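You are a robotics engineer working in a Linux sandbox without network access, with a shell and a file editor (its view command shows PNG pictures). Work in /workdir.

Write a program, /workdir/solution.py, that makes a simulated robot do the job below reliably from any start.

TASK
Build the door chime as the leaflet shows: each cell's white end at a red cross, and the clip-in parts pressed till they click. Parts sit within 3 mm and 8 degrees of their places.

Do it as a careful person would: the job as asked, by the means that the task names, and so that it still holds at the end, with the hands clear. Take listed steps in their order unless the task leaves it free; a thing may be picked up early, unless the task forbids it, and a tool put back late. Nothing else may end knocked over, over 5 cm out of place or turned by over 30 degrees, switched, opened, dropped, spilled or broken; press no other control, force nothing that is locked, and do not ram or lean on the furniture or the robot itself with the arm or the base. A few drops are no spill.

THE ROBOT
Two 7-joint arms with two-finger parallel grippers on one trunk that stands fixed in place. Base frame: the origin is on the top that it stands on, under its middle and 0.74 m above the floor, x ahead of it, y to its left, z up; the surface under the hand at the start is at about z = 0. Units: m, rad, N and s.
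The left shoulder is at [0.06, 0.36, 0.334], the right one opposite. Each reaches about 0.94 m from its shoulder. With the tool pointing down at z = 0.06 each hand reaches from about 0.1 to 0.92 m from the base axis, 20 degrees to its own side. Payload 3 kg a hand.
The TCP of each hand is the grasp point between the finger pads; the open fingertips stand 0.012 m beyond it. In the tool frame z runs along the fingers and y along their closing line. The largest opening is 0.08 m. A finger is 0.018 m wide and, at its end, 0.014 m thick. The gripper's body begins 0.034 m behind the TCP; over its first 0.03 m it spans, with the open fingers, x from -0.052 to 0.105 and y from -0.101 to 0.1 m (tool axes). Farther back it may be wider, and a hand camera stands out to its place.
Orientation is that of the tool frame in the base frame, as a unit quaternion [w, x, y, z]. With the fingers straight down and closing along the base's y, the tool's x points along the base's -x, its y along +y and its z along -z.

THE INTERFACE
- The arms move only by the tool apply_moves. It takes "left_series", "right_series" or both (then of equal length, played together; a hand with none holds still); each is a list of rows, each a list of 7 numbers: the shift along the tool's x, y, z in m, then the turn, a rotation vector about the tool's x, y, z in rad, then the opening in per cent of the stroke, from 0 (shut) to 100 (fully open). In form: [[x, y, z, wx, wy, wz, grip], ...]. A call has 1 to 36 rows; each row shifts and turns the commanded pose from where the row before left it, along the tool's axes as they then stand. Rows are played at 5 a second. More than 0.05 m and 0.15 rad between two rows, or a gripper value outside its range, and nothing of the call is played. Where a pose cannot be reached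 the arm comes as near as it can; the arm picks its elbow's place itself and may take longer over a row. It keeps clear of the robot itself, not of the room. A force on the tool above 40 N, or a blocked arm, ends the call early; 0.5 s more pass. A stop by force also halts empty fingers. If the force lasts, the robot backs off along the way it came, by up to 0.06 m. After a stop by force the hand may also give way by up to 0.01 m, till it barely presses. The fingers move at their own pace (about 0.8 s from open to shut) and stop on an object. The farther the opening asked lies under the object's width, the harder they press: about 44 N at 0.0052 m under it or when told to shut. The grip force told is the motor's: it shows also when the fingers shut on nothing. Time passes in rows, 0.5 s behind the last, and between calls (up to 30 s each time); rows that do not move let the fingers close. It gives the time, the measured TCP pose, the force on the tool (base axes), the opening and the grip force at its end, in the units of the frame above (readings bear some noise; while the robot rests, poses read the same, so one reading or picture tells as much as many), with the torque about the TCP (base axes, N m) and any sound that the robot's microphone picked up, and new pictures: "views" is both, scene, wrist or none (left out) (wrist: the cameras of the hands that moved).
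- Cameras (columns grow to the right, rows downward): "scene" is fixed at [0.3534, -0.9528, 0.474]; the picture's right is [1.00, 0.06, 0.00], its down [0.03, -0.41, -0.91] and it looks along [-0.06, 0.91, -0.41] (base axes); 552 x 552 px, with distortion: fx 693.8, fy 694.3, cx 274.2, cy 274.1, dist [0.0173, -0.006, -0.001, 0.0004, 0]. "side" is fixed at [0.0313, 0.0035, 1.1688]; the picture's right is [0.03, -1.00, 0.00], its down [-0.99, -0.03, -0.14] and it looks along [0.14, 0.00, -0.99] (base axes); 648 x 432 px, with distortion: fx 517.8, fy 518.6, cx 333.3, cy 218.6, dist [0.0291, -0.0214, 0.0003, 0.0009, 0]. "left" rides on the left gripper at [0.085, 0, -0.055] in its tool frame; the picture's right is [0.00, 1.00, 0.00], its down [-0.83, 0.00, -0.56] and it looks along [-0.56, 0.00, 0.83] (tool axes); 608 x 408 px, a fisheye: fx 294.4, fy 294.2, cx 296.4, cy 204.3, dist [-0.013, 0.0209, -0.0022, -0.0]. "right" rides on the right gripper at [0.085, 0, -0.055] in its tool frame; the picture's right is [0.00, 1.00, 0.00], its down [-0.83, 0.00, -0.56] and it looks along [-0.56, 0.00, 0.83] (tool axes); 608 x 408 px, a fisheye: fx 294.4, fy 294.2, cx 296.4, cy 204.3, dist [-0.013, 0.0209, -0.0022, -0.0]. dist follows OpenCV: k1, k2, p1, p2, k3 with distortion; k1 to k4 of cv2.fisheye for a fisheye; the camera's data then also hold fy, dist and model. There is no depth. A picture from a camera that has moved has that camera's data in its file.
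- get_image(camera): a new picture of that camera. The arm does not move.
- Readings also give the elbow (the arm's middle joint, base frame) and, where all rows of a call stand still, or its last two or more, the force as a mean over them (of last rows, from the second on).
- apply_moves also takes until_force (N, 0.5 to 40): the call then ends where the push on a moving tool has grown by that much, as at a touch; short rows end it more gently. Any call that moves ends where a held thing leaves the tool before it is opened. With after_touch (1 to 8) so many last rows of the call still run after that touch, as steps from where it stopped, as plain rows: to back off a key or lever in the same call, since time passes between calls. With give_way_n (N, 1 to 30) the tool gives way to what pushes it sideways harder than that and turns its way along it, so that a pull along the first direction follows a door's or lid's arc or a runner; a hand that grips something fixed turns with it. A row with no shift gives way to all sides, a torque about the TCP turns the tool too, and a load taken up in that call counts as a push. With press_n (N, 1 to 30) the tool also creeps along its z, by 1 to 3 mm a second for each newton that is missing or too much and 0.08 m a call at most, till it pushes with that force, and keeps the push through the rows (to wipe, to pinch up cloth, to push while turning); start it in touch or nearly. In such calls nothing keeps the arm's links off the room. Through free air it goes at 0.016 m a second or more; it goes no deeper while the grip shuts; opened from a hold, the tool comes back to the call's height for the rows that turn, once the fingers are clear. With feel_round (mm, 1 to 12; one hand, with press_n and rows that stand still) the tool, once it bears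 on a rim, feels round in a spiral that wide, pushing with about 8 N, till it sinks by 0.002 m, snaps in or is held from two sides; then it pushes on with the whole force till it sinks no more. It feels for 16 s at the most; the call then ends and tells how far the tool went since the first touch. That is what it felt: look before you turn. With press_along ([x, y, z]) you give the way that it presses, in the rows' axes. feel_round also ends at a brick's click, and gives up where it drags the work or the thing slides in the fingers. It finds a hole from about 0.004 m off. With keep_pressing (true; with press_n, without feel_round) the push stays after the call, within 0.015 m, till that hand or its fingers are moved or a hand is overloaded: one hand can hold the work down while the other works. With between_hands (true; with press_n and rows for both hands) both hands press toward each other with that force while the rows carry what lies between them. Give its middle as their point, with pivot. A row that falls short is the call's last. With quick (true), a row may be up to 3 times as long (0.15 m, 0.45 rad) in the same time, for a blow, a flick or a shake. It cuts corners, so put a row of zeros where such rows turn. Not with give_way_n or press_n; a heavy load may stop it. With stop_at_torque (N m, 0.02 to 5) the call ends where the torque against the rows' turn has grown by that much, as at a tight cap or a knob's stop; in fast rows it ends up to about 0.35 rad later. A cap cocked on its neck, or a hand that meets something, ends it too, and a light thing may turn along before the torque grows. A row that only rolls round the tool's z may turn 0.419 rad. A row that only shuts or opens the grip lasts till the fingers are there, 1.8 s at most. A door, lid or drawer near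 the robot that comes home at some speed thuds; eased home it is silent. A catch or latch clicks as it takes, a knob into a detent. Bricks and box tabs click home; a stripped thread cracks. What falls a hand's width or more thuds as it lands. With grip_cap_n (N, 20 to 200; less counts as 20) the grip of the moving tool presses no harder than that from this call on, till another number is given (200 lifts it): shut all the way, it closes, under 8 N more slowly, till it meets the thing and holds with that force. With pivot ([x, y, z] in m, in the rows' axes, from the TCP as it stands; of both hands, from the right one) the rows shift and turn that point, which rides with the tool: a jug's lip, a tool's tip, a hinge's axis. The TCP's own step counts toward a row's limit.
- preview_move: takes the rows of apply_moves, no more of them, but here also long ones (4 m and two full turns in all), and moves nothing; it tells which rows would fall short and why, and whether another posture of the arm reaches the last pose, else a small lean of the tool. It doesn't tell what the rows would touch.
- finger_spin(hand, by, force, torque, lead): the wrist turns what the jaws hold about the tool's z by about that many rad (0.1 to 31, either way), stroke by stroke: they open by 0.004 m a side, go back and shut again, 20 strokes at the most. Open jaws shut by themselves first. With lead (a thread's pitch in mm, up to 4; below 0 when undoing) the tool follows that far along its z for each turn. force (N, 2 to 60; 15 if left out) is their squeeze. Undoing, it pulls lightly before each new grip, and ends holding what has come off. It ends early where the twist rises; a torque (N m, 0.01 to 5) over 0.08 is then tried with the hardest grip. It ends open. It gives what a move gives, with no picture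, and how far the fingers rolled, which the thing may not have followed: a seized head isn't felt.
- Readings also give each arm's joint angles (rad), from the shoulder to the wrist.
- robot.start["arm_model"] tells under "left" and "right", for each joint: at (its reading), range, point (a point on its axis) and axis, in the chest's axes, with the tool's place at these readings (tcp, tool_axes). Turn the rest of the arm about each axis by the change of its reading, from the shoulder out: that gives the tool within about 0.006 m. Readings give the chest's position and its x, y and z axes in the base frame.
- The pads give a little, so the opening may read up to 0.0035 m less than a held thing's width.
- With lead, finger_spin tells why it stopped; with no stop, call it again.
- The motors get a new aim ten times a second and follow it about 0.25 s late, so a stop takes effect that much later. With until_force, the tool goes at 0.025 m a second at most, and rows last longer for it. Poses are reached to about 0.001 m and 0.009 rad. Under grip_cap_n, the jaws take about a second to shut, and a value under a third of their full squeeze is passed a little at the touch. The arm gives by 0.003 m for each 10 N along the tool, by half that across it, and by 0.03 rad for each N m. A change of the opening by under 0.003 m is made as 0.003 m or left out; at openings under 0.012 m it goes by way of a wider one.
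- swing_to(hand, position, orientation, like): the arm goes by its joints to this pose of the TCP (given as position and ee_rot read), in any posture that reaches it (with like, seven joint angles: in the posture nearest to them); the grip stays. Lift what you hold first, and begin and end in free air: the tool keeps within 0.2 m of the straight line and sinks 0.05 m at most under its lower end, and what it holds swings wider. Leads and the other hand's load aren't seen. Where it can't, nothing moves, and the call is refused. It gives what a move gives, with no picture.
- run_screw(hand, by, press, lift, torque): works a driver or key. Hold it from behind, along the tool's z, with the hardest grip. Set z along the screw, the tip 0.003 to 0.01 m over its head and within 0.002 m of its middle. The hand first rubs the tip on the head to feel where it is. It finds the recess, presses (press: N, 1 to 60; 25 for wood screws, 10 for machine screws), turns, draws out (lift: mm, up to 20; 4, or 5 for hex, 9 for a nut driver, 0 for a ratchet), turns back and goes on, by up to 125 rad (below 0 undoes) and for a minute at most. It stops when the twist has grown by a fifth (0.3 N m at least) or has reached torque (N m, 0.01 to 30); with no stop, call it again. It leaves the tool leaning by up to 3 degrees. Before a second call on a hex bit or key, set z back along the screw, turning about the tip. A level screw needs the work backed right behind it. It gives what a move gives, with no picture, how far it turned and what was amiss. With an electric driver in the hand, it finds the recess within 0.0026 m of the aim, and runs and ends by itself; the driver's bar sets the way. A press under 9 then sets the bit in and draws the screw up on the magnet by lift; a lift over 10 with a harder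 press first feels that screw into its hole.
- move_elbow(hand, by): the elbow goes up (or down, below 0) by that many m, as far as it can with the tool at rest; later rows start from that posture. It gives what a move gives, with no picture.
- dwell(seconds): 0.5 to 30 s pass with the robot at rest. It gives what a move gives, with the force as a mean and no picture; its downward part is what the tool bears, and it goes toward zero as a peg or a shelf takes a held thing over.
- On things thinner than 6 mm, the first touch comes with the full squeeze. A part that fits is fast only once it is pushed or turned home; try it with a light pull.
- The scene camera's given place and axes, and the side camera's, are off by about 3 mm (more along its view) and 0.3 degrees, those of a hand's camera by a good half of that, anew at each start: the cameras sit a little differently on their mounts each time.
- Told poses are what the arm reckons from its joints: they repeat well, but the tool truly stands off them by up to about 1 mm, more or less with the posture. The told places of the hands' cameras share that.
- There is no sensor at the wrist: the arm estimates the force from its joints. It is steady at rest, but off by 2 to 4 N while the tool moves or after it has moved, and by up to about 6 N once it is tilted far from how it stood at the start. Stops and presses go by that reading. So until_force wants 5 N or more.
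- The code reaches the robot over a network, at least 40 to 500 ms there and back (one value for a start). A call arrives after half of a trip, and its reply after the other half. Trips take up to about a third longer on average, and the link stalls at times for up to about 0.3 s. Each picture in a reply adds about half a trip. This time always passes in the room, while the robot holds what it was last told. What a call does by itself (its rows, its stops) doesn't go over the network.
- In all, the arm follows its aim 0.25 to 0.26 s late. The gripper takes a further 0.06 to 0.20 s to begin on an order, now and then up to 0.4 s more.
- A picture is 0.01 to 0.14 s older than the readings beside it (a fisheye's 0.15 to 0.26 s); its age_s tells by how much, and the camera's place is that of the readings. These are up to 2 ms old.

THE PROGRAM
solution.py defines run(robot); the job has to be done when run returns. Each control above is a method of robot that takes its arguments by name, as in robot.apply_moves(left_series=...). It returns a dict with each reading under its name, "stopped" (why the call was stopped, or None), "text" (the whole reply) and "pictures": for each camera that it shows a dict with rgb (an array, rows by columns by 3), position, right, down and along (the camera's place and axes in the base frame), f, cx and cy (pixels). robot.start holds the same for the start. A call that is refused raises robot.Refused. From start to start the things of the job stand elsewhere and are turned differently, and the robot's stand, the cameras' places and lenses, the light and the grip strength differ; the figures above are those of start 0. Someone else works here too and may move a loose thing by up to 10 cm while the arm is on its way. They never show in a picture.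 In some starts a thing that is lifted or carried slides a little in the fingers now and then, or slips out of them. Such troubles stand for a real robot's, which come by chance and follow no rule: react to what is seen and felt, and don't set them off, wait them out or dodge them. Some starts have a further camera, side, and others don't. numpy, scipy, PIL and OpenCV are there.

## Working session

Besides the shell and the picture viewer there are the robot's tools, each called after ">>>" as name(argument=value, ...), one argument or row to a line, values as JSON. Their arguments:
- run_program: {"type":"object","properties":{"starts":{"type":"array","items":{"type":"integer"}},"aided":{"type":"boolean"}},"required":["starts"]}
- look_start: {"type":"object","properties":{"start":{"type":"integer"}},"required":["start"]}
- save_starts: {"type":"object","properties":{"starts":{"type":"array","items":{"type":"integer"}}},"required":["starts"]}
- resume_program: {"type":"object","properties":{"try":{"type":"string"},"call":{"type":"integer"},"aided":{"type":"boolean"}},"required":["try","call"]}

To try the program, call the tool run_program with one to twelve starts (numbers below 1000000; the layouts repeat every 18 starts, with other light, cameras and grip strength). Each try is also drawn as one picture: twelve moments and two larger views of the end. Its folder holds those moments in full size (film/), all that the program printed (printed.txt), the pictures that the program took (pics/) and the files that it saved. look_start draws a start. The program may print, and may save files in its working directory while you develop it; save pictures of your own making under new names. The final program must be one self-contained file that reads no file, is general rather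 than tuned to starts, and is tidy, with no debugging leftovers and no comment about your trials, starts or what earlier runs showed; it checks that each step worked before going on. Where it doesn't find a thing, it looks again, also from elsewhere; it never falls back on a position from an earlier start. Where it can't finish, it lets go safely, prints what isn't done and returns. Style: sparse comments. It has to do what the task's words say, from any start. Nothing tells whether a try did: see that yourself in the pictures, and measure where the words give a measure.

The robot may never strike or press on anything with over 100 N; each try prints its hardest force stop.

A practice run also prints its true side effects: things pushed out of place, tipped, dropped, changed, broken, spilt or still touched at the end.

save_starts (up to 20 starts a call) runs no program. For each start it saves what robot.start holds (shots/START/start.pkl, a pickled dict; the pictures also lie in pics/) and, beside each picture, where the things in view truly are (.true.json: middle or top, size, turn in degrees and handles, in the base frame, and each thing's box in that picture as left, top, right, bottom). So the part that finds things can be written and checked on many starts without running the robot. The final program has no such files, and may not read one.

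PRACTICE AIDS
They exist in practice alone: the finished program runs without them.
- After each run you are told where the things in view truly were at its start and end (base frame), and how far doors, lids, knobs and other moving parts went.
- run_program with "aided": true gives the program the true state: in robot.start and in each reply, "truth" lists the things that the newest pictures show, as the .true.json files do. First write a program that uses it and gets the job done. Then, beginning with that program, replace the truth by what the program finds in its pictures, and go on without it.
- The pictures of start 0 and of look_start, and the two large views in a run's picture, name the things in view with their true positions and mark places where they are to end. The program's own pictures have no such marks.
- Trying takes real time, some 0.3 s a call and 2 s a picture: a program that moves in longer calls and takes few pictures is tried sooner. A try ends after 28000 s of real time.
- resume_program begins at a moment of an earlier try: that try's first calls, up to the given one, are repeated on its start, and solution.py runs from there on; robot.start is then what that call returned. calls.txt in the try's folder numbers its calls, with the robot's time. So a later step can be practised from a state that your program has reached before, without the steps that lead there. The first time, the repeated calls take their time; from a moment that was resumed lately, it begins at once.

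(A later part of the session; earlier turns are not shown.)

```bash
cd /workdir; cat src/d_arm.py src/e_room.py src/f_move.py
```

```text
# ---------------------------------------------------------------- the arms' kinematics

LINKS = [frame((length, -np.sin(twist) * offset, np.cos(twist) * offset), rot(twist * EX)) for length, offset, twist in zip(
    (0, 0, 0, 0.0825, -0.0825, 0, 0.088), (0.334, 0, 0.316, 0, 0.384, 0, 0), np.array([0, -1, 1, 1, -1, 1, 1]) * np.pi / 2)]
FLANGE = frame((0, 0, 0.207), rot(np.pi * EZ))
ZERO = np.array([0, 0, 0, 0, 0, np.pi, 0])
STRETCHED, FOLDED = -0.65, -2.84  # The elbow's limit, and the tightest bend at which a swing may end.
DOWN = np.diag([-1.0, 1.0, -1.0])


def spun(angles):
    """Turns about z, as poses."""
    poses = np.zeros(np.shape(angles) + (4, 4)) + np.eye(4)
    poses[..., 0, 0] = poses[..., 1, 1] = np.cos(angles)
    poses[..., 1, 0], poses[..., 0, 1] = np.sin(angles), -np.sin(angles)
    return poses


def twist(angles):
    """Above 0 where the elbow is swung far out or the wrist is turned over."""
    return (np.abs(angles[..., [1, 2, 4]]) - (1.5, 1.6, 1.8)).max(-1)


class Chain:
    """One arm's joints. Angles are those of the link table; readings() gives them as the robot counts them."""

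    def __init__(self, side, model):
        mirror = 1 if side == "right" else -1
        self.base = frame((0.06, -0.36 * mirror, 0))
        self.signs = np.array([mirror, 1, mirror, -1, mirror, -1, mirror])
        self.low, self.high = np.sort(self.angles(np.transpose(model["range"])), 0)
        self.high[3] = STRETCHED

    def angles(self, readings):
        return ZERO + self.signs * np.asarray(readings)

    def readings(self, angles):
        return ((angles - ZERO) * self.signs).tolist()

    def links(self, angles):
        """The poses of the seven links and of the tool."""
        pose, poses, turns = self.base, [], spun(angles)
        for joint, link in enumerate(LINKS):
            pose = pose @ link @ turns[..., joint, :, :]
            poses.append(pose)
        return np.stack(poses + [pose @ FLANGE], -3)

    def outward(self, place):
        return unit((place - self.base[:3, 3]) * [1, 1, 0])

    def slack(self, angles):
        return np.minimum(angles - self.low, self.high - angles).min(-1)

    def postures(self, tool, count=72):
        """All postures that reach a pose of the tool, sampled over the last joint."""
        q7 = np.tile(np.linspace(self.low[6], self.high[6], count), 2)
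        wrist = inverse(self.base) @ tool @ inverse(FLANGE) @ spun(-q7) @ inverse(LINKS[6])
        back = np.einsum("nij,ni->nj", wrist[:, :3, :3], LINKS[0][:3, 3] - wrist[:, :3, 3])
        upper, fore = np.hypot(0.316, 0.0825), np.hypot(0.384, 0.0825)
        with np.errstate(invalid="ignore"):
            inner = np.arccos((upper ** 2 + fore ** 2 - np.sum(back ** 2, 1)) / (2 * upper * fore))
            q4 = inner - np.pi - np.arctan2(0.0825, 0.316) - np.arctan2(0.0825, 0.384)
            forearm = LINKS[2] @ LINKS[3] @ spun(q4) @ LINKS[4]
            shoulder = -np.einsum("nij,ni->nj", forearm[:, :3, :3], forearm[:, :3, 3])
            q6 = np.arctan2(back[:, 0], back[:, 1]) + np.repeat([1, -1], count) * np.arccos(shoulder[:, 2] / np.hypot(*back.T[:2]))
        q6 = (q6 - self.low[5]) % (2 * np.pi) + self.low[5]
        seen = np.einsum("nij,nj->ni", (LINKS[5] @ spun(q6))[:, :3, :3], back) * shoulder[:, :1]
        q5 = -np.arctan2(seen[:, 1], seen[:, 0])
        rest = LINKS[3] @ spun(q4) @ LINKS[4] @ spun(q5) @ LINKS[5] @ spun(q6)
        axes = wrist[:, :3, :3] @ rest[:, :3, :3].transpose(0, 2, 1)
        angles = np.vstack([np.c_[np.arctan2(way * axes[:, 1, 2], way * axes[:, 0, 2]), way * np.arccos(np.clip(axes[:, 2, 2], -1, 1)),
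                                  np.arctan2(way * axes[:, 2, 1], -way * axes[:, 2, 0]), q4, q5, q6, q7] for way in (1, -1)])
        return angles[self.slack(angles) > 0]

    def follow(self, angles, tool):
        """The nearest postures that reach a pose close by."""
        for _ in range(3):
            poses = self.links(angles)
            here, axes = poses[:, 7], poses[:, :7, :3, 2]
            slopes = np.concatenate([np.cross(axes, here[:, None, :3, 3] - poses[:, :7, :3, 3]), axes], 2)
            miss = np.c_[tool[:3, 3] - here[:, :3, 3], 0.5 * np.cross(here[:, :3, :3], tool[None, :3, :3], axis=1).sum(2)]
            pull = np.linalg.solve(slopes.transpose(0, 2, 1) @ slopes + 1e-4 * np.eye(6), miss[..., None])
            angles = angles + (slopes @ pull)[..., 0]
        return angles


# ---------------------------------------------------------------- keeping clear of things

class Boxes:
    """Oriented boxes: their centres, their axes (as rows) and their half sizes."""

    def __init__(self, centres, axes, halves):
        self.centres, self.axes, self.halves = centres, axes, halves

    @staticmethod
    def around(bounds, pose=np.eye(4), margin=0.0):
        bounds = np.array(bounds, float).reshape(-1, 2, 3)
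        return Boxes(apply(pose, bounds.mean(1)), np.tile(pose[:3, :3].T, (len(bounds), 1, 1)), np.ptp(bounds, axis=1) / 2 + margin)

    def __add__(self, other):
        return Boxes(np.r_[self.centres, other.centres], np.r_[self.axes, other.axes], np.r_[self.halves, other.halves])

    def __getitem__(self, which):
        return Boxes(self.centres[which], self.axes[which], self.halves[which])

    def carried(self, poses):
        """The boxes at each of the poses, one set after the other."""
        turns = poses[:, :3, :3].transpose(0, 2, 1)
        return Boxes((self.centres @ turns + poses[:, None, :3, 3]).reshape(-1, 3),
                     (self.axes @ turns[:, None]).reshape(-1, 3, 3), np.tile(self.halves, (len(poses), 1)))

    def distances(self, points):
        local = points @ self.axes.reshape(-1, 3).T - np.einsum("mij,mj->mi", self.axes, self.centres).ravel()
        return np.linalg.norm(np.maximum(np.abs(local).reshape(len(points), -1, 3) - self.halves, 0), axis=-1)

    def lowest(self, up=EZ):
        return self.centres @ up - np.sum(np.abs(self.axes @ up) * self.halves, 1)

    def gaps(self, other):
        """For each box, a lower bound on its distance from the other boxes, up to 4 cm."""
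        gaps = np.full(len(self.centres), 0.04)
        near = other.distances(self.centres) - np.linalg.norm(self.halves, axis=1)[:, None] < 0.04
        mine, theirs = np.nonzero(near)
        a, b = self[mine], other[theirs]
        axes = np.concatenate([a.axes, b.axes, unit(np.cross(a.axes[:, :, None], b.axes[:, None]) + 1e-6).reshape(-1, 9, 3)], 1)
        reach = sum(np.abs(axes @ boxes.axes.transpose(0, 2, 1)) @ boxes.halves[..., None] for boxes in (a, b))
        np.minimum.at(gaps, mine, (np.abs(axes @ (b.centres - a.centres)[..., None]) - reach).max(1)[:, 0])
        return gaps


@functools.lru_cache(64)
def hand_boxes(opening):
    half = opening / 2 / MM
    bounds = [((-30, -104, -105), (30, 104, -34)), ((-52, -18, -82), (0, 18, -44)),
              ((0, -20, -88), (75, 20, -55)), ((70, -22, -85), (99, 22, -49))]
    for side in (1, -1):
        for width, inner, outer, back, tip in ((9, 0, 14.2, 4, 12.3), (9.5, 0, 17, -3, 4), (11, 0, 22, -13, -3), (12, 3, 29, -34, -13)):
            bounds.append(((-width, side * (half + inner), back), (width, side * (half + outer), tip)))
    return Boxes.around(np.array(bounds) * MM)


# The arm as spheres: link (from the shoulder out), place on that link, radius.
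SPHERES = np.array([
    (0, 0, -80, 0, 62), (0, 0, -30, 0, 62), (0, 0, 0, -120, 62), (0, 0, 0, -170, 62),
    (1, 0, 0, 30, 62), (1, 0, 0, 80, 62), (1, 0, -120, 0, 62), (1, 0, -170, 0, 62),
    (2, 0, 0, -60, 55), (2, 0, 0, -100, 62), (2, 80, 60, 0, 57), (2, 80, 20, 0, 57),
    (3, 0, 0, 20, 57), (3, 0, 0, 60, 57), (3, -80, 95, 0, 62), (3, -80, 60, 0, 57),
    (4, 0, 0, -220, 62), (4, 0, 50, -180, 52), (4, 0, 80, -130, 38), (4, 0, 88, -70, 38), (4, 0, 35, 0, 58), (4, 0, 75, 0, 58),
    (5, 0, 0, 0, 60), (5, 85, 30, 0, 52), (5, 85, -10, 0, 52), (6, 0, 0, 75, 48), (6, 42, 42, 80, 28), (6, 42, -42, 80, 28)])
SPHERE_LINKS, RADII = SPHERES[:, 0], SPHERES[:, 4] * MM


def column(place, radius, height):
    spoke = Boxes.around([((-radius, -0.414 * radius, 0), (radius, 0.414 * radius, height))])
    return spoke.carried(np.array([frame(place, yawed(yaw)) for yaw in np.radians([0, 45, 90, 135])]))


TRUNK = Boxes.around([((-0.15, -0.028, 0.084), (0.066, 0.028, 0.1)), ((-0.025, -0.025, 0), (0.025, 0.025, 1.2))]
                     + [((-0.1, y - 0.095, 0), (0.075, y + 0.095, 0.06)) for y in (0.36, -0.36)])
TRUNK = sum([column((0.06, y, 0), *size) for y in (0.36, -0.36) for size in ((0.078, 0.06), (0.066, 0.14))], TRUNK + column((0, 0, 0), 0.047, 0.07))


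def spheres(links):
    links = links[:, SPHERE_LINKS]
    return np.einsum("nsij,sj->nsi", links[..., :3, :3], SPHERES[:, 1:4] * MM) + links[..., :3, 3]


def way_out(pose):
    """The way in which a tool gets into the open: up, or away from an arm's base where it is close to one."""
    away = min((pose[:3, 3] - (0.06, y, pose[2, 3]) for y in (0.36, -0.36)), key=np.linalg.norm)
    return unit(unit(away) + 0.4 * EZ) if np.linalg.norm(away) < 0.23 and pose[2, 3] < 0.25 else EZ


class Room:
    """What one arm has to keep clear of: small things in detail and in bulk, large things, and the other arm.

    A plan keeps more in hand than the move needs: slack at the joints' ends, and spare room round the links."""

    def __init__(self, chain, detail, bulk, large, other_links, planning):
        self.chain, self.other = chain, spheres(other_links[None])[0]
        self.slack, self.spare = (0.07, 0.01) if planning else (0.035, 0.006)
        large = large + TRUNK + hand_boxes(0.08)[:4].carried(other_links[None, 7])
        large = Boxes(large.centres, large.axes, large.halves + 5 * MM)
        self.detail, self.bulk = detail + large, bulk + large

    def tool_gaps(self, tools, boxes):
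        boxes = boxes.carried(tools)
        return np.minimum(boxes.gaps(self.detail), boxes.lowest()).reshape(len(tools), -1).min(1)

    def arm_gaps(self, angles, hand):
        """For each posture, the spare room between the links and things, and between the arm and the robot itself."""
        links = self.chain.links(angles)
        centres, count = spheres(links), len(angles)
        outer, inner = SPHERE_LINKS >= 2, SPHERE_LINKS <= 1
        moving = centres[:, outer]
        things = np.minimum(self.bulk.distances(moving.reshape(-1, 3)).min(1).reshape(count, -1), moving[..., 2]) - RADII[outer]
        other = np.linalg.norm(centres[:, 4:, None] - self.other, axis=-1) - RADII[4:, None] - RADII - 0.01
        own = np.linalg.norm(centres[:, -10:, None] - centres[:, None, inner], axis=-1) - RADII[-10:, None] - RADII[inner]
        around = np.concatenate([centres[:, inner], np.broadcast_to(self.other, centres.shape)], 1)
        local = (around - links[:, None, 7, :3, 3]) @ links[:, 7, :3, :3]
        tool = hand.distances(local.reshape(-1, 3)).min(1).reshape(count, -1) - np.r_[RADII[inner], RADII]
        robot = np.min([gaps.reshape(count, -1).min(1) for gaps in (other, own, tool)], 0)
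        return np.c_[things.min(1), robot] - self.spare


# ---------------------------------------------------------------- moving an arm

BERTH = 0.028
HOME = np.array([0, -0.45, 0, -2.35, 0, 1.9, 0])
# The right arm's postures when it is out of the way, and when it holds a bar out to the other arm.
PARKING, OFFERING = (-0.9, -0.45, 0, -2.2, 0, 1.75, 0), (0.71, -0.28, 0.08, -2.65, 1.48, 2.55, -0.44)


class Trouble(Exception):
    """A step did not go as planned."""


def line(start, end, step=0.015, turn=0.07, extra_roll=0.0, bulge=(0, 0, 0), ease=False):
    """Poses from start (left out) to end; the roll about the tool's z may go the long way round."""
    *_, z, w = Rotation.from_matrix(start[:3, :3].T @ end[:3, :3]).as_quat(canonical=True)
    roll = 2 * np.arctan2(z, w) + extra_roll
    lean = Rotation.from_matrix(start[:3, :3].T @ end[:3, :3] @ rot(-roll * EZ)).as_rotvec()
    shift = end[:3, 3] - start[:3, 3]
    length = max((np.linalg.norm(shift) + 4 * np.linalg.norm(bulge)) / step, np.hypot(np.linalg.norm(lean), roll) / turn)
    count = int(length * (1.6 if ease else 1)) + 1
    shares = np.arange(1, count + 1) / count
    if ease:
        shares = (1 - np.cos(np.pi * shares)) / 2
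    poses = np.tile(np.eye(4), (count, 1, 1))
    poses[:, :3, :3] = start[:3, :3] @ rot(np.outer(shares, lean)) @ rot(np.outer(shares, roll * EZ))
    poses[:, :3, 3] = start[:3, 3] + np.outer(shares, shift) + np.outer(4 * shares * (1 - shares), bulge)
    return poses


def trace(room, starts, poses, hand, jump=0.3):
    """Follows the poses from each posture, as the robot's controller does; tells how many poses each one gets through."""
    chain, angles, path = room.chain, starts, []
    for pose in poses:
        angles = chain.follow(angles, pose)
        path.append(angles)
    path = np.stack(path, 1)
    slack = np.minimum(room.slack, chain.slack(starts) - 0.01)[:, None]
    least = np.minimum(0, room.arm_gaps(starts, hand) - MM)[:, None].repeat(len(poses), 1)
    fine = (chain.slack(path) > slack) & (np.abs(np.diff(path, axis=1, prepend=starts[:, None])).max(2) < jump)
    fine = np.logical_and.accumulate(fine, 1)
    if fine.any():
        fine[fine] = np.all(room.arm_gaps(path[fine], hand) > least[fine], 1)
    return path, np.logical_and.accumulate(fine, 1).sum(1)


def way_clear(room, start, way, length, boxes):
    """Poses along that way, as far as the boxes touch nothing and end no more hemmed in than they began."""
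    poses = line(start, shifted(start, length * way))
    first, *gaps = room.tool_gaps(np.concatenate([start[None], poses]), boxes)
    gaps = np.array(gaps[:np.argmin(np.r_[gaps, -1] > min(0, first - MM))])
    return poses[:np.max(np.flatnonzero(gaps > min(0.025, first - MM)), initial=-1) + 1]


def way_into_open(chain, pose, elbow):
    """The direction and the length of a move after which the arm can swing."""
    if way_out(pose)[2] == 1 and elbow < FOLDED + 0.04:
        return unit(chain.outward(pose[:3, 3]) + EZ), 0.13
    return way_out(pose), 0.09


def entries(room, goal, rise, hand, near=HOME, easy=False, every=3):
    """Postures in the open from which the arm can go to the rise above the goal, and straight down to it.

    easy: only such as are neither twisted nor close to the robot itself, and only if there are several."""
    chain = room.chain
    angles = chain.postures(goal)
    usual = np.abs(angles[:, 4]) < 1.8
    if angles[usual, 3].min(initial=0) < chain.low[3] + 0.05:  # Among these postures the arm would drift to its elbow's stop.
        angles = angles[~usual]
    angles = angles[(chain.slack(angles) > room.slack + 0.04) & ~(easy & (twist(angles) > 0))]
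    if not len(angles) or (easy and hand.carried(goal[None]).gaps(TRUNK).min() < BERTH + 5 * MM):
        return []
    hover = shifted(goal, rise * EZ)
    upward = line(goal, hover)
    if room.tool_gaps(upward, hand).min() <= 0:
        return []
    poses = np.concatenate([upward, way_clear(room, hover, *way_into_open(chain, hover, angles[:, 3].min()), hand)])
    gaps = room.arm_gaps(angles, hand)
    costs = (np.abs(angles - near) + np.abs(angles - HOME) * [1, 0, 2, 0, 1, 0, 0.3]).sum(1)
    costs -= 8 * np.minimum(chain.slack(angles), 0.3) + 80 * np.minimum(gaps, (0.04, 0.06)).sum(1)
    roomy = np.all(gaps > (6 * MM, BERTH), 1) & (twist(angles) <= 0)
    for chosen in [roomy, ~roomy & (gaps.min(1) > 0)][:2 - easy]:
        starts = angles[chosen][np.argsort(costs[chosen])[::every]]
        if len(starts):
            paths, counts = trace(room, starts, poses, hand, 0.15)
            enough = max(len(upward), counts.max() - 2)
            ends = [path[count - 1] for path, count in zip(paths, counts) if count >= enough]
            ends = [end for end in ends if end[3] > FOLDED and not (easy and twist(end) > 0)]
            if len(ends) > easy:
                return ends
    return []


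def joint_route(room, start, goals, hand, load, random, direct=True):
    """Postures to swing through, found by growing trees from both ends."""
    chain, goals = room.chain, goals[::len(goals) // 6 + 1]
    ends = np.array([start, goals[0]])
    gaps = np.r_[room.tool_gaps(chain.links(ends)[:, 7], load).min(), room.arm_gaps(ends, hand).min(0)]
    margin, *least = np.min([(0.03, 0.01, BERTH + 0.01), 0.8 * gaps, gaps - 2 * MM], 0)
    ceiling = max(chain.links(ends)[:, 7, 2, 3].max() + 0.05, 0.65)

    def free(first, second):
        path = np.linspace(first, second, int(np.abs(second - first).max() / 0.05) + 2)
        tools = chain.links(path)[:, 7]
        return tools[:, 2, 3].max() < ceiling and np.all(room.arm_gaps(path, hand) > least) and room.tool_gaps(tools, load).min() > margin

    for goal in goals[:3 * direct]:
        if free(start, goal):
            return [goal]
    trees = [[[start]], [[goal] for goal in goals]]
    for attempt in range(1000):
        side = attempt % 2
        branch = trees[side][int(random.random() ** 2 * len(trees[side]))]
        aim = np.where(random.random(7) < 0.5, HOME, trees[1 - side][0][0]) + random.normal(0, 0.4, 7)
        share = random.uniform(0, 0.7, 7) * (1 if attempt < 60 else random.uniform(0.1, 1))
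        via = np.clip(branch[-1] + share * (aim - branch[-1]), chain.low + 0.1, chain.high - 0.1)
        via[3] = max(via[3], FOLDED)
        if not free(branch[-1], via):
            continue
        trees[side].append(branch + [via])
        for other in sorted(trees[1 - side], key=lambda other: np.abs(other[-1] - via).max())[:2]:
            if free(via, other[-1]):
                route = branch + [via] + other[::-1]
                return (route[::-1] if side else route)[1:]
    return None


class Arm:
    """One arm: its readings, its camera, and moves that keep clear of a room."""

    def __init__(self, robot, side):
        self.robot, self.side = robot, side
        self.chain = Chain(side, robot.start["arm_model"][side])
        self.mount = CAMERA
        self.parking, self.offering = np.array([PARKING, OFFERING]) * np.resize((self.chain.signs[0], 1), 7)
        self.opening, self.held, self.clicked = 0.08, None, False
        self.random = np.random.default_rng(0)
        self.take(robot.start)

    def take(self, reply):
        def reading(name):
            return np.array(reply[f"{self.side}_{name}"], float)
        self.pose = frame(reading("position"), Rotation.from_quat(np.roll(reading("ee_rot"), -1)).as_matrix())
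        self.angles, self.width = self.chain.angles(reading("joint angles")), float(reading("width"))
        heard = str(reply.get("heard"))
        self.clicked = (self.clicked or "snap" in heard or "click" in heard) and "pop" not in heard
        return reply

    def parked(self):
        return gap(self.pose, self.chain.links(self.parking)[7])[0] < 0.03

    def strain(self, places):
        return np.abs(np.linalg.norm(places[..., :2] - self.chain.base[:2, 3], axis=-1) - 0.43)

    def boxes(self):
        """The hand, and the hand with what it holds."""
        hand = hand_boxes(max(self.width, self.opening))
        return hand, hand + Boxes.around(self.held.kind.shape.bounds, self.held.in_hand) if self.held else hand

    def series(self, poses):
        """The rows that take the tool through the poses."""
        grip = float(np.clip(self.opening / 0.08, 0, 1)) * 100
        steps = [step_between(np.eye(4), inverse(last) @ pose) for last, pose in zip([self.pose, *poses], poses)]
        return [[*step.round(6).tolist(), grip] for step in steps]

    def play(self, poses, look=False, **options):
        """Takes the tool through the poses, and stops where the robot stops it; look: with a picture at the end."""
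        rows = self.series(list(poses) + look * [poses[-1]])
        for first in range(0, len(rows), 36):
            views = "wrist" if look and first + 36 >= len(rows) else "none"
            try:
                reply = self.take(self.robot.apply_moves(**{f"{self.side}_series": rows[first:first + 36]}, views=views, **options))
            except self.robot.Refused as refusal:
                raise Trouble(f"the {self.side} arm cannot make that move: {refusal}") from None
            if reply["stopped"]:
                break
        return reply

    def glide(self, poses, look=False, **options):
        reply = self.play(poses, look, **options)
        if reply["stopped"]:
            raise Trouble(f"the {self.side} arm stopped: {reply['stopped']}")
        return self.view(reply) if look else None

    def view(self, reply):
        return View(reply["pictures"][self.side], self.pose, self.width, self.mount)

    def rise(self, height, opening=None, look=False):
        """Goes straight up, after the fingers have gone to that opening."""
        poses = list(line(self.pose, shifted(self.pose, height * EZ), 0.03, ease=True))
        if opening is not None:
            self.opening, poses = opening, [self.pose] + poses
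        return self.glide(poses, look)

    def leave(self, opening):
        """Opens the fingers and draws them back along themselves."""
        self.opening = opening
        self.glide([self.pose, *line(self.pose, self.pose @ frame(-0.09 * EZ), 0.03, ease=True)])

    def draw_back(self):
        """Goes up and then toward the shoulder, away from whatever stands at the back of the table."""
        high = shifted(self.pose, max(0.36 - self.pose[2, 3], 0) * EZ)
        inward = (self.chain.base[:3, 3] - high[:3, 3]) * [1, 1, 0]
        back = shifted(high, inward * np.clip((0.46 - high[0, 3]) / inward[0], 0, 1))
        self.glide([*line(self.pose, high, 0.03), *line(high, back, 0.04)])

    def swing(self, angles, stride=0.9):
        for posture in np.linspace(self.angles, angles, int(np.abs(angles - self.angles).max() / stride) + 2)[1:]:
            tool = self.chain.links(posture)[7]
            try:
                reply = self.take(self.robot.swing_to(
                    hand=self.side, position=tool[:3, 3].tolist(), like=self.chain.readings(posture),
                    orientation=np.roll(Rotation.from_matrix(tool[:3, :3]).as_quat(), 1).tolist()))
            except self.robot.Refused:
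                note('   refused', self.side, self.angles.round(2).tolist(), posture.round(2).tolist())
                return stride > 0.3 and self.swing(angles, stride / 2)
            if reply["stopped"]:
                raise Trouble(f"the {self.side} arm stopped: {reply['stopped']}")
        return True

    def preview(self, poses):
        """What the robot itself says about going through the poses."""
        try:
            return self.robot.preview_move(**{f"{self.side}_series": self.series(poses)})["text"]
        except self.robot.Refused as refusal:
            return str(refusal)

    def straight_way(self, room, hover, goal):
        """Poses that lead to the hover without a change of posture, and leave the way down to the goal open."""
        hand, load = self.boxes()
        margin = min(0.015, 0.8 * room.tool_gaps(np.array([self.pose, hover]), load).min())
        outward = self.chain.outward((self.pose[:3, 3] + hover[:3, 3]) / 2)
        for step, up, out in ((0.045, 0, 0), (0.02, 0, 0), (0.045, 0.04, 0), (0.045, 0.1, 0.04), (0.045, 0.05, 0.12)):
            for extra_roll in (0, 2 * np.pi, -2 * np.pi):
                poses = line(self.pose, hover, step, 3.1 * step, extra_roll, up * EZ + out * outward, ease=True)
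                if len(poses) > 68 or room.tool_gaps(poses, load).min() <= margin:
                    continue
                whole = np.concatenate([poses, line(hover, goal)])
                (path,), (count,) = trace(room, self.angles[None], whole, hand)
                if count < len(whole) or (twist(path).max() > 0.2 and gap(self.pose, hover)[0] > 0.11):
                    continue
                poses = poses if self.held and len(poses) < 36 else poses[::-2][::-1]
                near_base = min(way_out(pose)[2] for pose in whole) < 1 or room.arm_gaps(path, hand)[:, 1].min() < BERTH
                if not near_base or "fall short" not in self.preview([*poses, goal]):
                    return poses
                note('   preview', self.preview([*poses, goal]))
        return None

    def back_off(self, room, way, length):
        """Goes that way as far as there is room, up to the length."""
        hand, load = self.boxes()
        poses = way_clear(room, self.pose, way, length, load)
        count = trace(room, self.angles[None], poses, hand)[1][0] if len(poses) > 1 else 0
        if count > 1:
            self.glide(line(self.pose, poses[count - 1], 0.03, ease=True))

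    def swing_clear(self, room, goals):
        """Gets the tool into the open and swings to one of the postures; where the robot refuses that, by another route."""
        for level in (0.19, 0.3, 0.4, 0.4) if goals else ():
            way, length = way_into_open(self.chain, self.pose, self.angles[3])
            if way[2] < 1:
                self.back_off(room, way, length)
            self.back_off(room, EZ, np.clip(level - self.pose[2, 3], 0, 0.15))
            route = joint_route(room, self.angles, goals, *self.boxes(), self.random, direct=level < 0.4)
            if route and all(self.swing(posture) for posture in route):
                return
        raise Trouble(f"no way for the {self.side} arm")

    def travel(self, room, goal, rise=0.0):
        """Goes to a pose the rise above the goal, in a posture from which the goal can be reached; gives the view there."""
        hover = shifted(goal, rise * EZ)
        for attempt in range(4):
            way = None if attempt else self.straight_way(room, hover, goal)
            if way is None:
                postures = entries(room, goal, rise, self.boxes()[0], self.angles, every=1)
                self.swing_clear(room, postures[attempt * len(postures) // 4:])
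                way = self.straight_way(room, hover, goal)
            if way is not None:
                view = self.glide(way, look=True, quick=True)
                if np.dot(gap(self.pose, hover), (1, 0.2)) < 0.012:
                    return view
        raise Trouble(f"no way for the {self.side} arm")

    def lower(self, goal, force=7.0, slowly=0.0):
        """Goes over the goal and down to it, the last stretch slowly, unless it meets something."""
        height = self.pose[2, 3] - goal[2, 3]
        over, low = (shifted(goal, min(rest, height) * EZ) for rest in (max(height - 0.01, slowly), slowly))
        stretches = [(self.pose, over, 0.005), (over, low, 0.005), (low, goal, 0.0017)]
        poses = [pose for start, end, step in stretches if max(gap(start, end)) > 1e-5 for pose in line(start, end, step, 0.03)]
        reply = self.play(poses or [goal], until_force=force)
        if self.held and "left the tool" in str(reply["stopped"]):
            raise Trouble(f"the {self.held.kind.name} has slipped out of the fingers")
```

```bash
cd /workdir; cat src/g_grips.py src/h_bench.py src/i_plan.py
```

```text
# ---------------------------------------------------------------- ways to hold a part

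AXES = [sign * axis for axis in np.eye(3) for sign in (1, -1)]
PAD = np.stack(np.meshgrid(np.linspace(-8, 8, 7), 0, np.linspace(-4, 11.5, 11)), -1).reshape(-1, 3) * MM
SKEWS = sorted(itertools.product((0, 20, -20, -28, 35, -35, 44, 52), (0, 15, -15, 30, -30, 37, -37), (0, 9, -9, 18, -18)),
               key=lambda skew: np.abs(skew) @ (0.3, 1, 2.5))


def squared(kind, pose, across):
    """What becomes of the tool's pose in a part's frame when the pads shut and turn the part square to themselves."""
    squaring = Rotation.align_vectors([across], [pose[:3, 1]])[0].as_matrix()
    offset = squaring @ (pose[:3, 3] - kind.centre)
    return frame(kind.centre + offset - across * (offset @ across), squaring @ pose[:3, :3])


def span(kind, across, axes):
    """The opening at which pads that stand askew to a part first meet it."""
    x, y, z = np.abs(across @ axes)
    return 2 * kind.body @ np.abs(across) / y + 0.018 * x + 0.008 * z


class Grip:
    """A pose of the tool in a part's frame, the part's axis between the pads, its width there, and how far to open for it."""

    def __init__(self, kind, pose, across, opening):
        self.pose, self.across, self.shut = pose, across, squared(kind, pose, across)
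        self.width, self.span, self.opening = 2 * kind.body @ np.abs(across), span(kind, across, pose[:3, :3]), min(opening, 0.08)
        self.least = max(self.width - 4 * MM, 0.5 * MM)


def up_axis(pose):
    return max(AXES, key=lambda axis: pose[2, :3] @ axis)


def tool_axes(closing, back):
    return np.c_[np.cross(back, closing), closing, -back]


def best_hold(kind, across, axes, ups, play):
    """The grip with these tool axes that has the most pad on the part and keeps the hand off the table under each up axis."""
    half, slant, width = kind.body @ np.abs(across), across @ axes[:, 1], span(kind, across, axes)
    steps = np.stack(np.meshgrid(np.arange(-14, 15, 1.5), 0, np.arange(-30, 5)), -1).reshape(-1, 3) * MM @ axes.T
    steps -= np.outer((steps + 0.008 * axes[:, 2]) @ across / slant, axes[:, 1])
    hand = hand_boxes(min(width + play, 0.08))
    for up in ups:
        steps = steps[(kind.centre + steps) @ up + hand.lowest(axes.T @ up).min() > (kind.shape.corners @ up).min() + 1.8 * MM]
    pads = steps[:, None] + PAD @ axes.T
    faces = np.array([pads + ((side * half - pads @ across) / slant)[..., None] * axes[:, 1] for side in (1, -1)])
    overlap = np.all(np.abs(faces) <= kind.body + 1e-6, (0, 3)).mean(1)
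    own = Boxes.around(kind.shape.bounds)
    for index in np.argsort(4 * np.linalg.norm(steps, axis=1) - overlap):
        if overlap[index] < 0.2 or width > 0.074:
            break
        pose = frame(kind.centre + steps[index], axes)
        if hand_boxes(width + 6 * MM).carried(pose[None]).gaps(own).min() > 1.4 * MM:
            return Grip(kind, pose, across, width + play)
    return None


@functools.cache
def turning_grips(kind, up, new_up):
    """Grips that pick a part up with one axis up and put it down with another; the tool leans between the two."""
    up, new_up = np.array(up), np.array(new_up)
    grips = [best_hold(kind, across, tool_axes(across, np.cos(lean) * up + np.sin(lean) * new_up), (up, new_up), 0.012)
             for lean in np.radians([35, 55, 45]) for across in AXES if abs(up @ new_up) + abs(across @ up) + abs(across @ new_up) < 0.5]
    grips = [grip for grip in grips if grip]
    return turning_grips(kind.foot, tuple(up), tuple(new_up)) if kind.foot and not grips else grips


@functools.cache
def shifting_grips(kind, up, skew):
    """Grips that only move a part; skew: the tool's lean, and how far it is turned and tipped against the part's sides."""
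    up, (lean, turn, tip) = np.array(up), np.radians(skew)
    grips = [best_hold(kind, across, rot(turn * up) @ rot(tip * np.cross(across, up)) @ rot(lean * across) @ tool_axes(across, up), (up,), 0.009)
             for across in AXES if abs(across @ up) < 0.5]
    return [grip for grip in grips if grip]


def table_grips(kind, up, new_up):
    if up @ new_up < 0.5:
        return turning_grips(kind, tuple(up), tuple(new_up))
    return (grip for skew in SKEWS for grip in shifting_grips(kind, tuple(up), skew))


@functools.cache
def turns_needed(kind, up, limit=2):
    """How many quarter turns stand a part up; 9 if there is no way."""
    if up[2] > 0.5:
        return 0
    if limit == 0 or not any(rest @ twin[:3, :3] @ up > 0.5 for rest in kind.rests for twin in kind.twins):
        return 9
    return min([1 + turns_needed(kind, tuple(axis), limit - 1) for axis in AXES if turning_grips(kind, up, tuple(axis))] + [9])


def edge_grips(kind, pose, asides, dips=(6 * MM,)):
    """Grips on the long edges of a bar that lies flat, aside from its middle; the fingertips dip past it, or down to the table."""
    for dip, opening, aside, across in itertools.product(dips, (0.04, 0.033), asides, (EZ, -EZ)):
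        tips = frame(kind.centre, tool_axes(across, EY)) @ frame(aside * EX)
        depth = np.clip((pose @ tips)[2, 3] + MM, 2.5 * MM, dip)
        yield Grip(kind, tips @ frame((depth - FINGERTIP) * EZ), across, opening)


@functools.cache
def seat_grips(kind):
    """Grips from straight above for putting a part in. A bar is taken so that the camera sees its near end."""
    across, width = np.eye(3)[kind.seat_axis], 2 * kind.body[kind.seat_axis]
    asides = (0, 3 * MM, -3 * MM) if kind is MOUNT else (kind.body[0] - 0.075,) if kind in BARS else (0,)
    return [Grip(kind, frame(kind.seat_height * EZ, tool_axes(sign * across, EZ)) @ frame(aside * EX), sign * across, width + 0.012)
            for aside in asides for sign in (1, -1)]


# ---------------------------------------------------------------- what is where

class Part:
    """A loose part. checked: seen from close by; sigma: how its pose may vary; jammed: it stands too high in its seat.

    in_hand: its pose in the holding tool's frame; shown: that pose as the hand's camera last had it."""

    def __init__(self, kind, pose, sigma=ON_TABLE):
        self.kind, self.pose, self.sigma = kind, pose, sigma
        self.checked, self.jammed, self.setbacks = False, False, 0
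        self.in_hand = self.shown = None

    @property
    def centre(self):
        return apply(self.pose, self.kind.centre)

    @property
    def on_edge(self):
        """Whether it is a bar that stands upright, as in its rack."""
        return self.kind in BARS and self.pose[2, 2] > 0.9

    @property
    def fallen(self):
        return self.kind in BARS and not self.on_edge

    def headroom(self, tool):
        """How far a tool has to rise from that pose for its fingers to be clear of the part."""
        return max(RISE, apply(self.pose, self.kind.shape.corners)[:, 2].max() + 0.03 - tool[2, 3])

    def distance(self, place):
        return bulk_box(self.kind.shape, self.pose).distances(place[None]).min()

    def overlaps(self, other):
        """Whether the two would fill the same space, so that one of them is a false sighting."""
        boxes, others = (Boxes.around(part.kind.shape.bounds, part.pose) for part in (self, other))
        return other is not self and other.kind not in BARS and boxes.gaps(others).min() < -5 * MM


def count_near(places, others, reach):
    """How many of the others lie within that reach of each place."""
    return np.sum([np.linalg.norm((places - other)[..., :2], axis=-1) < reach for other in others], 0)


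def bulk_box(shape, pose, margin=0.0):
    return Boxes.around([(shape.corners.min(0), shape.corners.max(0))], pose, margin)


def leaflet_boxes(pose):
    """The leaflet's sloping front, its back, and the wall behind the table; before it is found, wherever these may be."""
    if pose is None:
        return Boxes.around([((0.42, -2, 0), (1.5, 2, 0.27)), ((0.69, -2, 0), (1.5, 2, 2))])
    slope = pose @ frame(axes=rot(np.arctan2(265, 145) * EX))
    return (Boxes.around([((-0.21, 0, -0.05), (0.21, 0.302, 0))], slope)
            + Boxes.around([((-0.21, 0.06, 0), (0.21, 0.195, 0.1)), ((-0.21, 0.1, 0), (0.21, 0.195, 0.17))], pose)
            + Boxes.around([((0.11, -2, 0), (0.5, 2, 2))], frame(apply(pose, (0, 0.0965, 0)))))


def holder_boxes(part):
    """The tray under a cell, or the rack under a bar."""
    if part.kind is CELL:
        return Boxes.around([((-0.045, -0.02, -TRAY_FLOOR), (0.045, 0.02, 0.006))], part.pose)
    blocks = [((x - 0.009, -0.027, -RACK_FLOOR), (x + 0.009, 0.027, 0.009)) for x in (0.05, -0.05)]
    return Boxes.around(blocks + [((-0.05, -0.027, -RACK_FLOOR), (0.05, 0.027, 0))], part.pose)


class Bench:
    """All that is known about the things on the table."""

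    def __init__(self, robot):
        self.arms = [Arm(robot, side) for side in ("left", "right")]
        self.plate = self.leaflet = self.free = self.last_aim = None
        self.last_seen, self.refuted, self.put_downs = {}, [], []
        self.loose, self.seated, self.holders = [], [], []
        self.clutter = [Boxes.around([((0.1, -2, 0), (1.5, 2, 0.06))])]

    def built(self):
        return [] if self.plate is None else [(PLATE, self.plate)] + [(kind.shape, self.plate @ seat) for kind, seat in self.seated]

    def scene(self, without=None):
        """The (shape, pose) of each known thing."""
        things = self.built() + [(part.kind.shape, part.pose) for part in self.loose if part is not without]
        things += [(arm.held.kind.shape, arm.pose @ arm.held.in_hand) for arm in self.arms if arm.held and arm.held is not without]
        return things + ([] if self.leaflet is None else [(LEAFLET, self.leaflet)])

    def room(self, arm, without=None, planning=False):
        detail = bulk = sum(self.holders + self.clutter, Boxes.around([]))
        other = self.other(arm)
        things = [(shape, pose, 0.0) for shape, pose in self.built()]
        things += [(other.held.kind.shape, other.pose @ other.held.in_hand, 3 * MM)] if other.held else []
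        things += [(part.kind.shape, part.pose, (1 if part.checked else 3) * MM) for part in self.loose if part is not without]
        for shape, pose, margin in things:
            detail, bulk = detail + Boxes.around(shape.bounds, pose, margin), bulk + bulk_box(shape, pose, margin)
        return Room(arm.chain, detail, bulk, leaflet_boxes(self.leaflet), other.chain.links(other.parking if planning else other.angles), planning)

    def other(self, arm):
        return self.arms[1 - self.arms.index(arm)]

    def arms_for(self, place):
        """The arms, the one that works more easily at that place first."""
        return sorted(self.arms, key=lambda arm: arm.strain(place) + 0.08 * arm.parked())

    def spots(self, room, near):
        """Free places, well inside the table's edges, at which to put a part down: the handiest first, then two that suit both arms."""
        clearance = room.bulk.distances(self.free + 0.02 * EZ).min(1)
        usable = (clearance > 0.06) & (count_near(self.free, self.put_downs, 0.05) < 3)
        least, most = np.sort([arm.strain(self.free) for arm in self.arms], 0)
        cramped = 2 * np.maximum(0.2 - TRUNK.distances(self.free + 0.02 * EZ).min(1), 0) - np.minimum(clearance, 0.13)
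        outlying = np.maximum(np.linalg.norm(self.free - self.plate[:3, 3], axis=1) - 0.38, 0)
        spots = []
        for count, costs in ((6, least + 0.4 * np.linalg.norm(self.free - near, axis=1)), (8, most)):
            for index in np.argsort(costs + 3 * cramped + 2 * outlying):
                if usable[index] and len(spots) < count and all(np.linalg.norm(self.free[index] - spot) > 0.12 for spot in spots):
                    spots.append(self.free[index])
        return spots

    def missing(self):
        """The kinds of which fewer parts are known than the chime has."""
        known = [part.kind for part in self.loose + [arm.held for arm in self.arms if arm.held]] + [kind for kind, _ in self.seated]
        return [kind for kind, count in KIT.items() if known.count(kind) < count]

    def clearances(self, places, parts=()):
        """How far places on the table are from the robot, the leaflet, the plate and those parts; 0 if out of reach."""
        boxes = TRUNK + leaflet_boxes(self.leaflet) + bulk_box(PLATE, self.plate)
        boxes = sum([bulk_box(part.kind.shape, part.pose) for part in parts], boxes)
        near = (np.linalg.norm(places - self.plate[:3, 3], axis=-1) < 0.8) & (places[..., 0] > 0.03)
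        clearances = np.zeros(near.shape)
        for box in range(len(boxes.centres)):
            distances = boxes[[box]].distances(places[near] * [1, 1, 0] + 0.01 * EZ)[:, 0]
            clearances[near] = np.minimum(clearances[near], distances) if box else distances
        return clearances

    def chart_table(self, views):
        """Finds the parts, what holds them, the other things that stand about, and the free places."""
        self.clutter = []
        self.notice_bars(views)
        self.notice(views)
        if self.missing():
            self.notice(views, loosely=True)
        self.holders = [holder_boxes(part) for part in self.loose if part.kind is CELL or part.on_edge]
        chart = table_chart()
        wood, shown = bare(views, chart.points, [(LEAFLET, self.leaflet)])
        clearances = self.clearances(chart.points, self.loose)
        self.clutter = find_clutter(chart, shown & ~wood & (clearances > 0.015))
        under_parts = (clearances < 0.03) & (self.clearances(chart.points) > 0.03)
        free = chart.morph(chart.morph(wood | under_parts, cv2.MORPH_CLOSE, 0.024), cv2.MORPH_ERODE, 0.1)
        free &= (np.linalg.norm(chart.points - self.plate[:3, 3], axis=-1) < 0.62) & (chart.points[..., 0] > 0.1)
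        self.free = chart.points[::10, ::10][free[::10, ::10]]

    def misleads(self, places):
        """Whether a closer look has twice found nothing there."""
        return count_near(places, self.refuted, 0.035) > 1

    def notice_bars(self, views):
        """Adds the bars that the views show standing side by side in their rack."""
        middle, reach = self.plate[:3, 3], 0.65
        for kind in (LONG_BAR, SHORT_BAR):
            chart = table_chart(RACK_FLOOR + 2 * kind.body[2])
            allowed = (self.clearances(chart.points, self.loose) > 0.02) & (np.linalg.norm(chart.points - middle, axis=-1) < reach)
            score, top = find_top(views, kind, chart, np.arange(0, 180, 1.5), [(LEAFLET, self.leaflet)], allowed)
            if score > 0.35:
                self.loose.append(Part(kind, top @ under_top(kind)))
                middle, reach = top[:3, 3], 0.2

    def worth_a_look(self, places):
        """Where on the table a fallen bar may lie."""
        x, y, _ = np.moveaxis(places - self.plate[:3, 3], -1, 0)
        return (np.abs(y) < 0.66) & (x < 0.45) & (places[..., 0] > 0) & ~self.misleads(places)

    def notice_fallen_bar(self, view, kind, near):
        score, middle = spot_bar(view, kind, near, self.scene(), self.worth_a_look)
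        note('spot', score, middle[:3, 3], np.arctan2(middle[1, 0], middle[0, 0]) / DEG)
        if score > 0.55:
            self.loose.append(Part(kind, flattened(kind, middle @ frame(-kind.centre)), ASKEW))

    def gone(self, view, part):
        points = apply(part.pose, part.kind.centre + part.kind.body * (np.indices((5, 5, 5)).reshape(3, -1).T - 2) / 3)
        sights, pixels = points - view.pose[:3, 3], view.project(points)
        depth, behind, _ = view.render(unit(sights), self.scene(part))
        seen = view.covers(pixels) & (behind != UNKNOWN) & (depth > np.linalg.norm(sights, axis=1))
        columns, rows = np.round(pixels[seen]).astype(int).T
        own = np.isin(view.paints(LENIENT)[rows, columns], [*part.kind.shape.paint, *part.kind.hues])
        return seen.mean() > 0.7 and np.linalg.norm(sights[0]) < 0.45 and own.mean() < 0.04

    def on_plate(self, place):
        return bulk_box(PLATE, self.plate).distances(place[None] * [1, 1, 0] + MM * EZ).min() == 0

    def supports(self, kind, place):
        """The heights at which a part may lie there, each with how level it then lies."""
        foot = place[None] * [1, 1, 0]
        if self.on_plate(place):
            return [(floor, ASKEW) for floor in (2 * MM, PLATE_TOP + 3 * MM, PLATE_TOP + 15 * MM, PLATE_TOP + 30 * MM)]
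        in_tray = kind is CELL and (not self.holders or any(holder.distances(foot).min() == 0 for holder in self.holders))
        return [(TRAY_FLOOR * in_tray, ON_TABLE), (4 * MM, ASKEW)]

    def recognise(self, views, paint, place, without=None):
        """The sighting of a part of that paint which explains the views best, or None."""
        sightings = []
        for kind in [kind for kind in KIT if kind.paint == paint]:
            for floor, sigma in self.supports(kind, place):
                if not any(sighting.kind is kind and sighting.quality > 0.7 for sighting in sightings):
                    sighting = identify(views, kind, place, self.scene(without), floor, sigma, without and without.pose)
                    sightings += [sighting] if sighting and sighting.good() else []
        return max(sightings, key=lambda sighting: sighting.worth, default=None)

    def notice(self, views, anything=False, loosely=False):
        """Forgets the parts that the views show to be gone, and adds those that they show anew: the missing ones, or any.

        loosely: it goes by all the paints that a part may seem to have, as it does for one that is lost."""
        def wanted():
            return [kind for kind in KIT if kind not in BARS and (anything or kind in self.missing())]
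        self.loose = [part for part in self.loose if part.kind in BARS or not any(self.gone(view, part) for view in views)]
        hints, tried = [], []
        for view in views if wanted() else []:
            expected = view.expected(self.scene())
            for kind in wanted():
                ways = [([kind.paint], STRICT), (np.unique(kind.shape.paint), STRICT), (kind.hues, LENIENT)]
                for way in ways if loosely or kind in self.last_seen else ways[:1]:
                    hints += [(distance, place, kind.paint, view) for distance, place in blobs(view, kind, expected, *way)]
        for distance, place, paint, view in sorted(hints, key=lambda hint: (hint[2] == GREY, hint[0])):
            afar = bool(distance > 0.25)
            taken = [TRUNK] + afar * self.clutter + [bulk_box(part.kind.shape, part.pose, 7 * MM) for part in self.loose
                                                     if paint in (part.kind.paint, GREY) or (afar and part.on_edge)]
            if (paint not in [kind.paint for kind in wanted()] or np.linalg.norm(place - self.plate[:3, 3]) > 0.7 or self.misleads(place)
                    or any(boxes.distances(place[None]).min() < 5 * MM for boxes in taken)
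                    or any(seen is view and np.linalg.norm(place - other) < 0.01 for other, seen in tried)):
                continue
            tried.append((place, view))
            sighting = self.recognise([view], paint, place)
            if sighting and (paint in [kind.paint for kind in self.missing()] or (sighting.sigma is ON_TABLE and sighting.quality > 0.7)):
                self.loose.append(Part(sighting.kind, sighting.pose, sighting.sigma))


# ---------------------------------------------------------------- planning a part's way to its place

RISE = 0.05
YAWS = np.arange(0, 360, 30) * DEG


class Move:
    """One pick and one put: the arm, its grip, and the part's pose afterwards (seat: that pose on the plate).

    then: the move of the other arm, if that takes the part over instead."""

    def __init__(self, arm, grip, pose, seat=None, then=None):
        self.arm, self.grip, self.pose, self.seat, self.then = arm, grip, pose, seat, then


class Planner:
    """Finds moves for a part. shunned: (arm, tool pose) pairs that are not to be used; easy: in easy postures only."""

    def __init__(self, bench, part, shunned=(), easy=False):
        self.bench, self.part, self.kind, self.shunned, self.easy = bench, part, part.kind, shunned, easy
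        self.rooms = {arm: bench.room(arm, part, planning=True) for arm in bench.arms}
        self.reached, self.planned, self.last_moves = {}, {}, []
        self.spots = bench.spots(self.rooms[bench.arms[0]], part.centre)

    def reaches(self, arm, tool, opening, margin=1.5 * MM, easy=True):
        room, hand = self.rooms[arm], hand_boxes(opening)
        key = (arm.side, tool.round(4).tobytes(), opening)
        if hand.carried(tool[None]).gaps(room.detail).min() < margin:
            return False
        if any(arm is other and np.dot(gap(tool, pose), (1, 0.05)) < 0.01 for other, pose in self.shunned):
            return False
        if key not in self.reached:
            self.reached[key] = (len(self.reached) < (400 if self.easy else 1500) and len(entries(room, tool, RISE, hand, easy=easy and self.easy)) > 0
                                 and (way_out(tool)[2] == 1 or self.bench.allows(arm, tool)))
        return self.reached[key]

    def grasps(self, arm, pose, grip):
        """Whether the arm gets at the part in that pose, with nothing else between the fingers."""
        tool = pose @ grip.pose
        fingers = hand_boxes(grip.span + MM) + hand_boxes(grip.least)[4::4]
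        return fingers.carried(tool[None]).gaps(self.rooms[arm].detail).min() > 0 and self.reaches(arm, tool, grip.opening)

    def seatings(self, place):
        """The ways to hold the part in its seat; where the hand has no room for that, it goes in a little tipped."""
        plate = self.bench.plate
        for tips in ((0,), (6, -6, 9, -9)):
            moves = [Move(arm, grip, plate @ seat, seat) for tip in tips for grip in seat_grips(self.kind)
                     for arm in self.bench.arms_for(plate[:3, 3])
                     for seat in [place @ twin @ frame(axes=rot(tip * DEG * EX)) for twin in self.kind.twins]
                     if self.reaches(arm, shifted(plate @ seat @ grip.pose, self.kind.let_go * EZ), grip.width + 4 * MM, 0.5 * MM, False)]
            if moves:
                break
        return moves

    def first_move(self, pose, spare):
        """spare: how many moves may come before the seating."""
        key = (pose.round(4).tobytes(), spare)
        if key not in self.planned:
            upright = pose[2, 2] > (0.9 if self.kind in BARS else 0.95)
            last = (move for move in self.last_moves if upright and self.grasps(move.arm, pose, move.grip))
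            ups = sorted((up for up in AXES if turns_needed(self.kind, tuple(up)) < spare),
                         key=lambda up: (turns_needed(self.kind, tuple(up)), self.kind.body @ np.abs(up)))
            staged = (move for up in ups for move in self.stagings(pose, up) if self.first_move(move.pose, spare - 1))
            self.planned[key] = next(itertools.chain(last, staged), None)
        return self.planned[key]

    def stagings(self, pose, new_up):
        """Moves to a free spot on the table that leave the part with that axis up."""
        picks = ((arm, grip) for grip in table_grips(self.kind, up_axis(pose), new_up) for arm in self.bench.arms_for(pose[:3, 3])
                 if self.grasps(arm, pose, grip))
        for arm, grip in itertools.islice(picks, 3):
            for target in self.puts(arm, pose @ grip.pose, grip.shut, grip.opening, new_up):
                yield Move(arm, grip, target)

    def puts(self, arm, tool, hold, opening, up):
        """Poses on the table at which the arm can put the part down; hold: the tool's pose in the part's frame."""
        for spot in sorted(self.spots, key=lambda spot: arm.strain(spot) > 0.25):
            for target in sorted([self.kind.resting(up, yaw, spot) for yaw in YAWS], key=lambda target: gap(tool, target @ hold)[1]):
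                clear = bulk_box(self.kind.shape, target).gaps(self.rooms[arm].detail).min() > 8 * MM
                if clear and self.reaches(arm, target @ hold, opening, 8 * MM):
                    yield target

    def passings(self, pose):
        """Moves in which one arm lifts a flat bar near an end, for the other arm to take it by its faces and seat it."""
        grips = list(edge_grips(self.kind, pose, (0.062, 0.073, self.kind.body[0] - 0.009))) if abs(pose[2, 2]) < 0.25 else []
        return (Move(giver, grip, move.pose, then=move) for move in self.last_moves for giver in [self.bench.other(move.arm)]
                for grip in grips if self.grasps(giver, pose, grip))

    def layings(self):
        """Moves that take a bar from above, however it leans, and lay it down where it can be passed from hand to hand."""
        kind, pose = self.kind, self.part.pose
        flat, dip = flattened(kind, pose), kind.body[2] * abs(pose[2, 2]) + 5 * MM
        asides = sorted(np.arange(0.005 - kind.body[0], kind.body[0], 0.01), key=abs)
        for grip in edge_grips(kind, flat, asides, (dip, 3.5 * MM)):
            grip.least = 0.5 * MM if abs(pose[2, 2]) > 0.25 else grip.least
            for arm in self.bench.arms_for(flat[:3, 3]):
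                if self.grasps(arm, flat, grip):
                    depth = -apply(grip.pose, FINGERTIP * EZ)[1]
                    for target in self.puts(arm, flat @ grip.pose, shifted(grip.pose, depth * EY), grip.opening, EY):
                        if any(self.passings(target)):
                            self.part.pose = flat
                            yield Move(arm, grip, shifted(target, depth * EZ))

    def toward(self, place):
        """The first of the fewest moves that stand the part up and bring it to that place on the plate, or None."""
        self.last_moves = self.seatings(place)
        least = turns_needed(self.kind, tuple(up_axis(self.part.pose)))
        spares = range(least, min(least + 3, 5)) if self.last_moves and not self.part.fallen else ()
        moves = filter(None, (self.first_move(self.part.pose, spare) for spare in spares))
        if self.kind in BARS and self.last_moves and not (self.part.on_edge and self.part.sigma is ON_TABLE):
            moves = itertools.chain(moves, self.passings(self.part.pose), self.layings())
        return next(moves, None)

    def aside(self):
        """A move that only takes the part out of the way, or None."""
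        return next(self.stagings(self.part.pose, up_axis(self.part.pose)), None)
```

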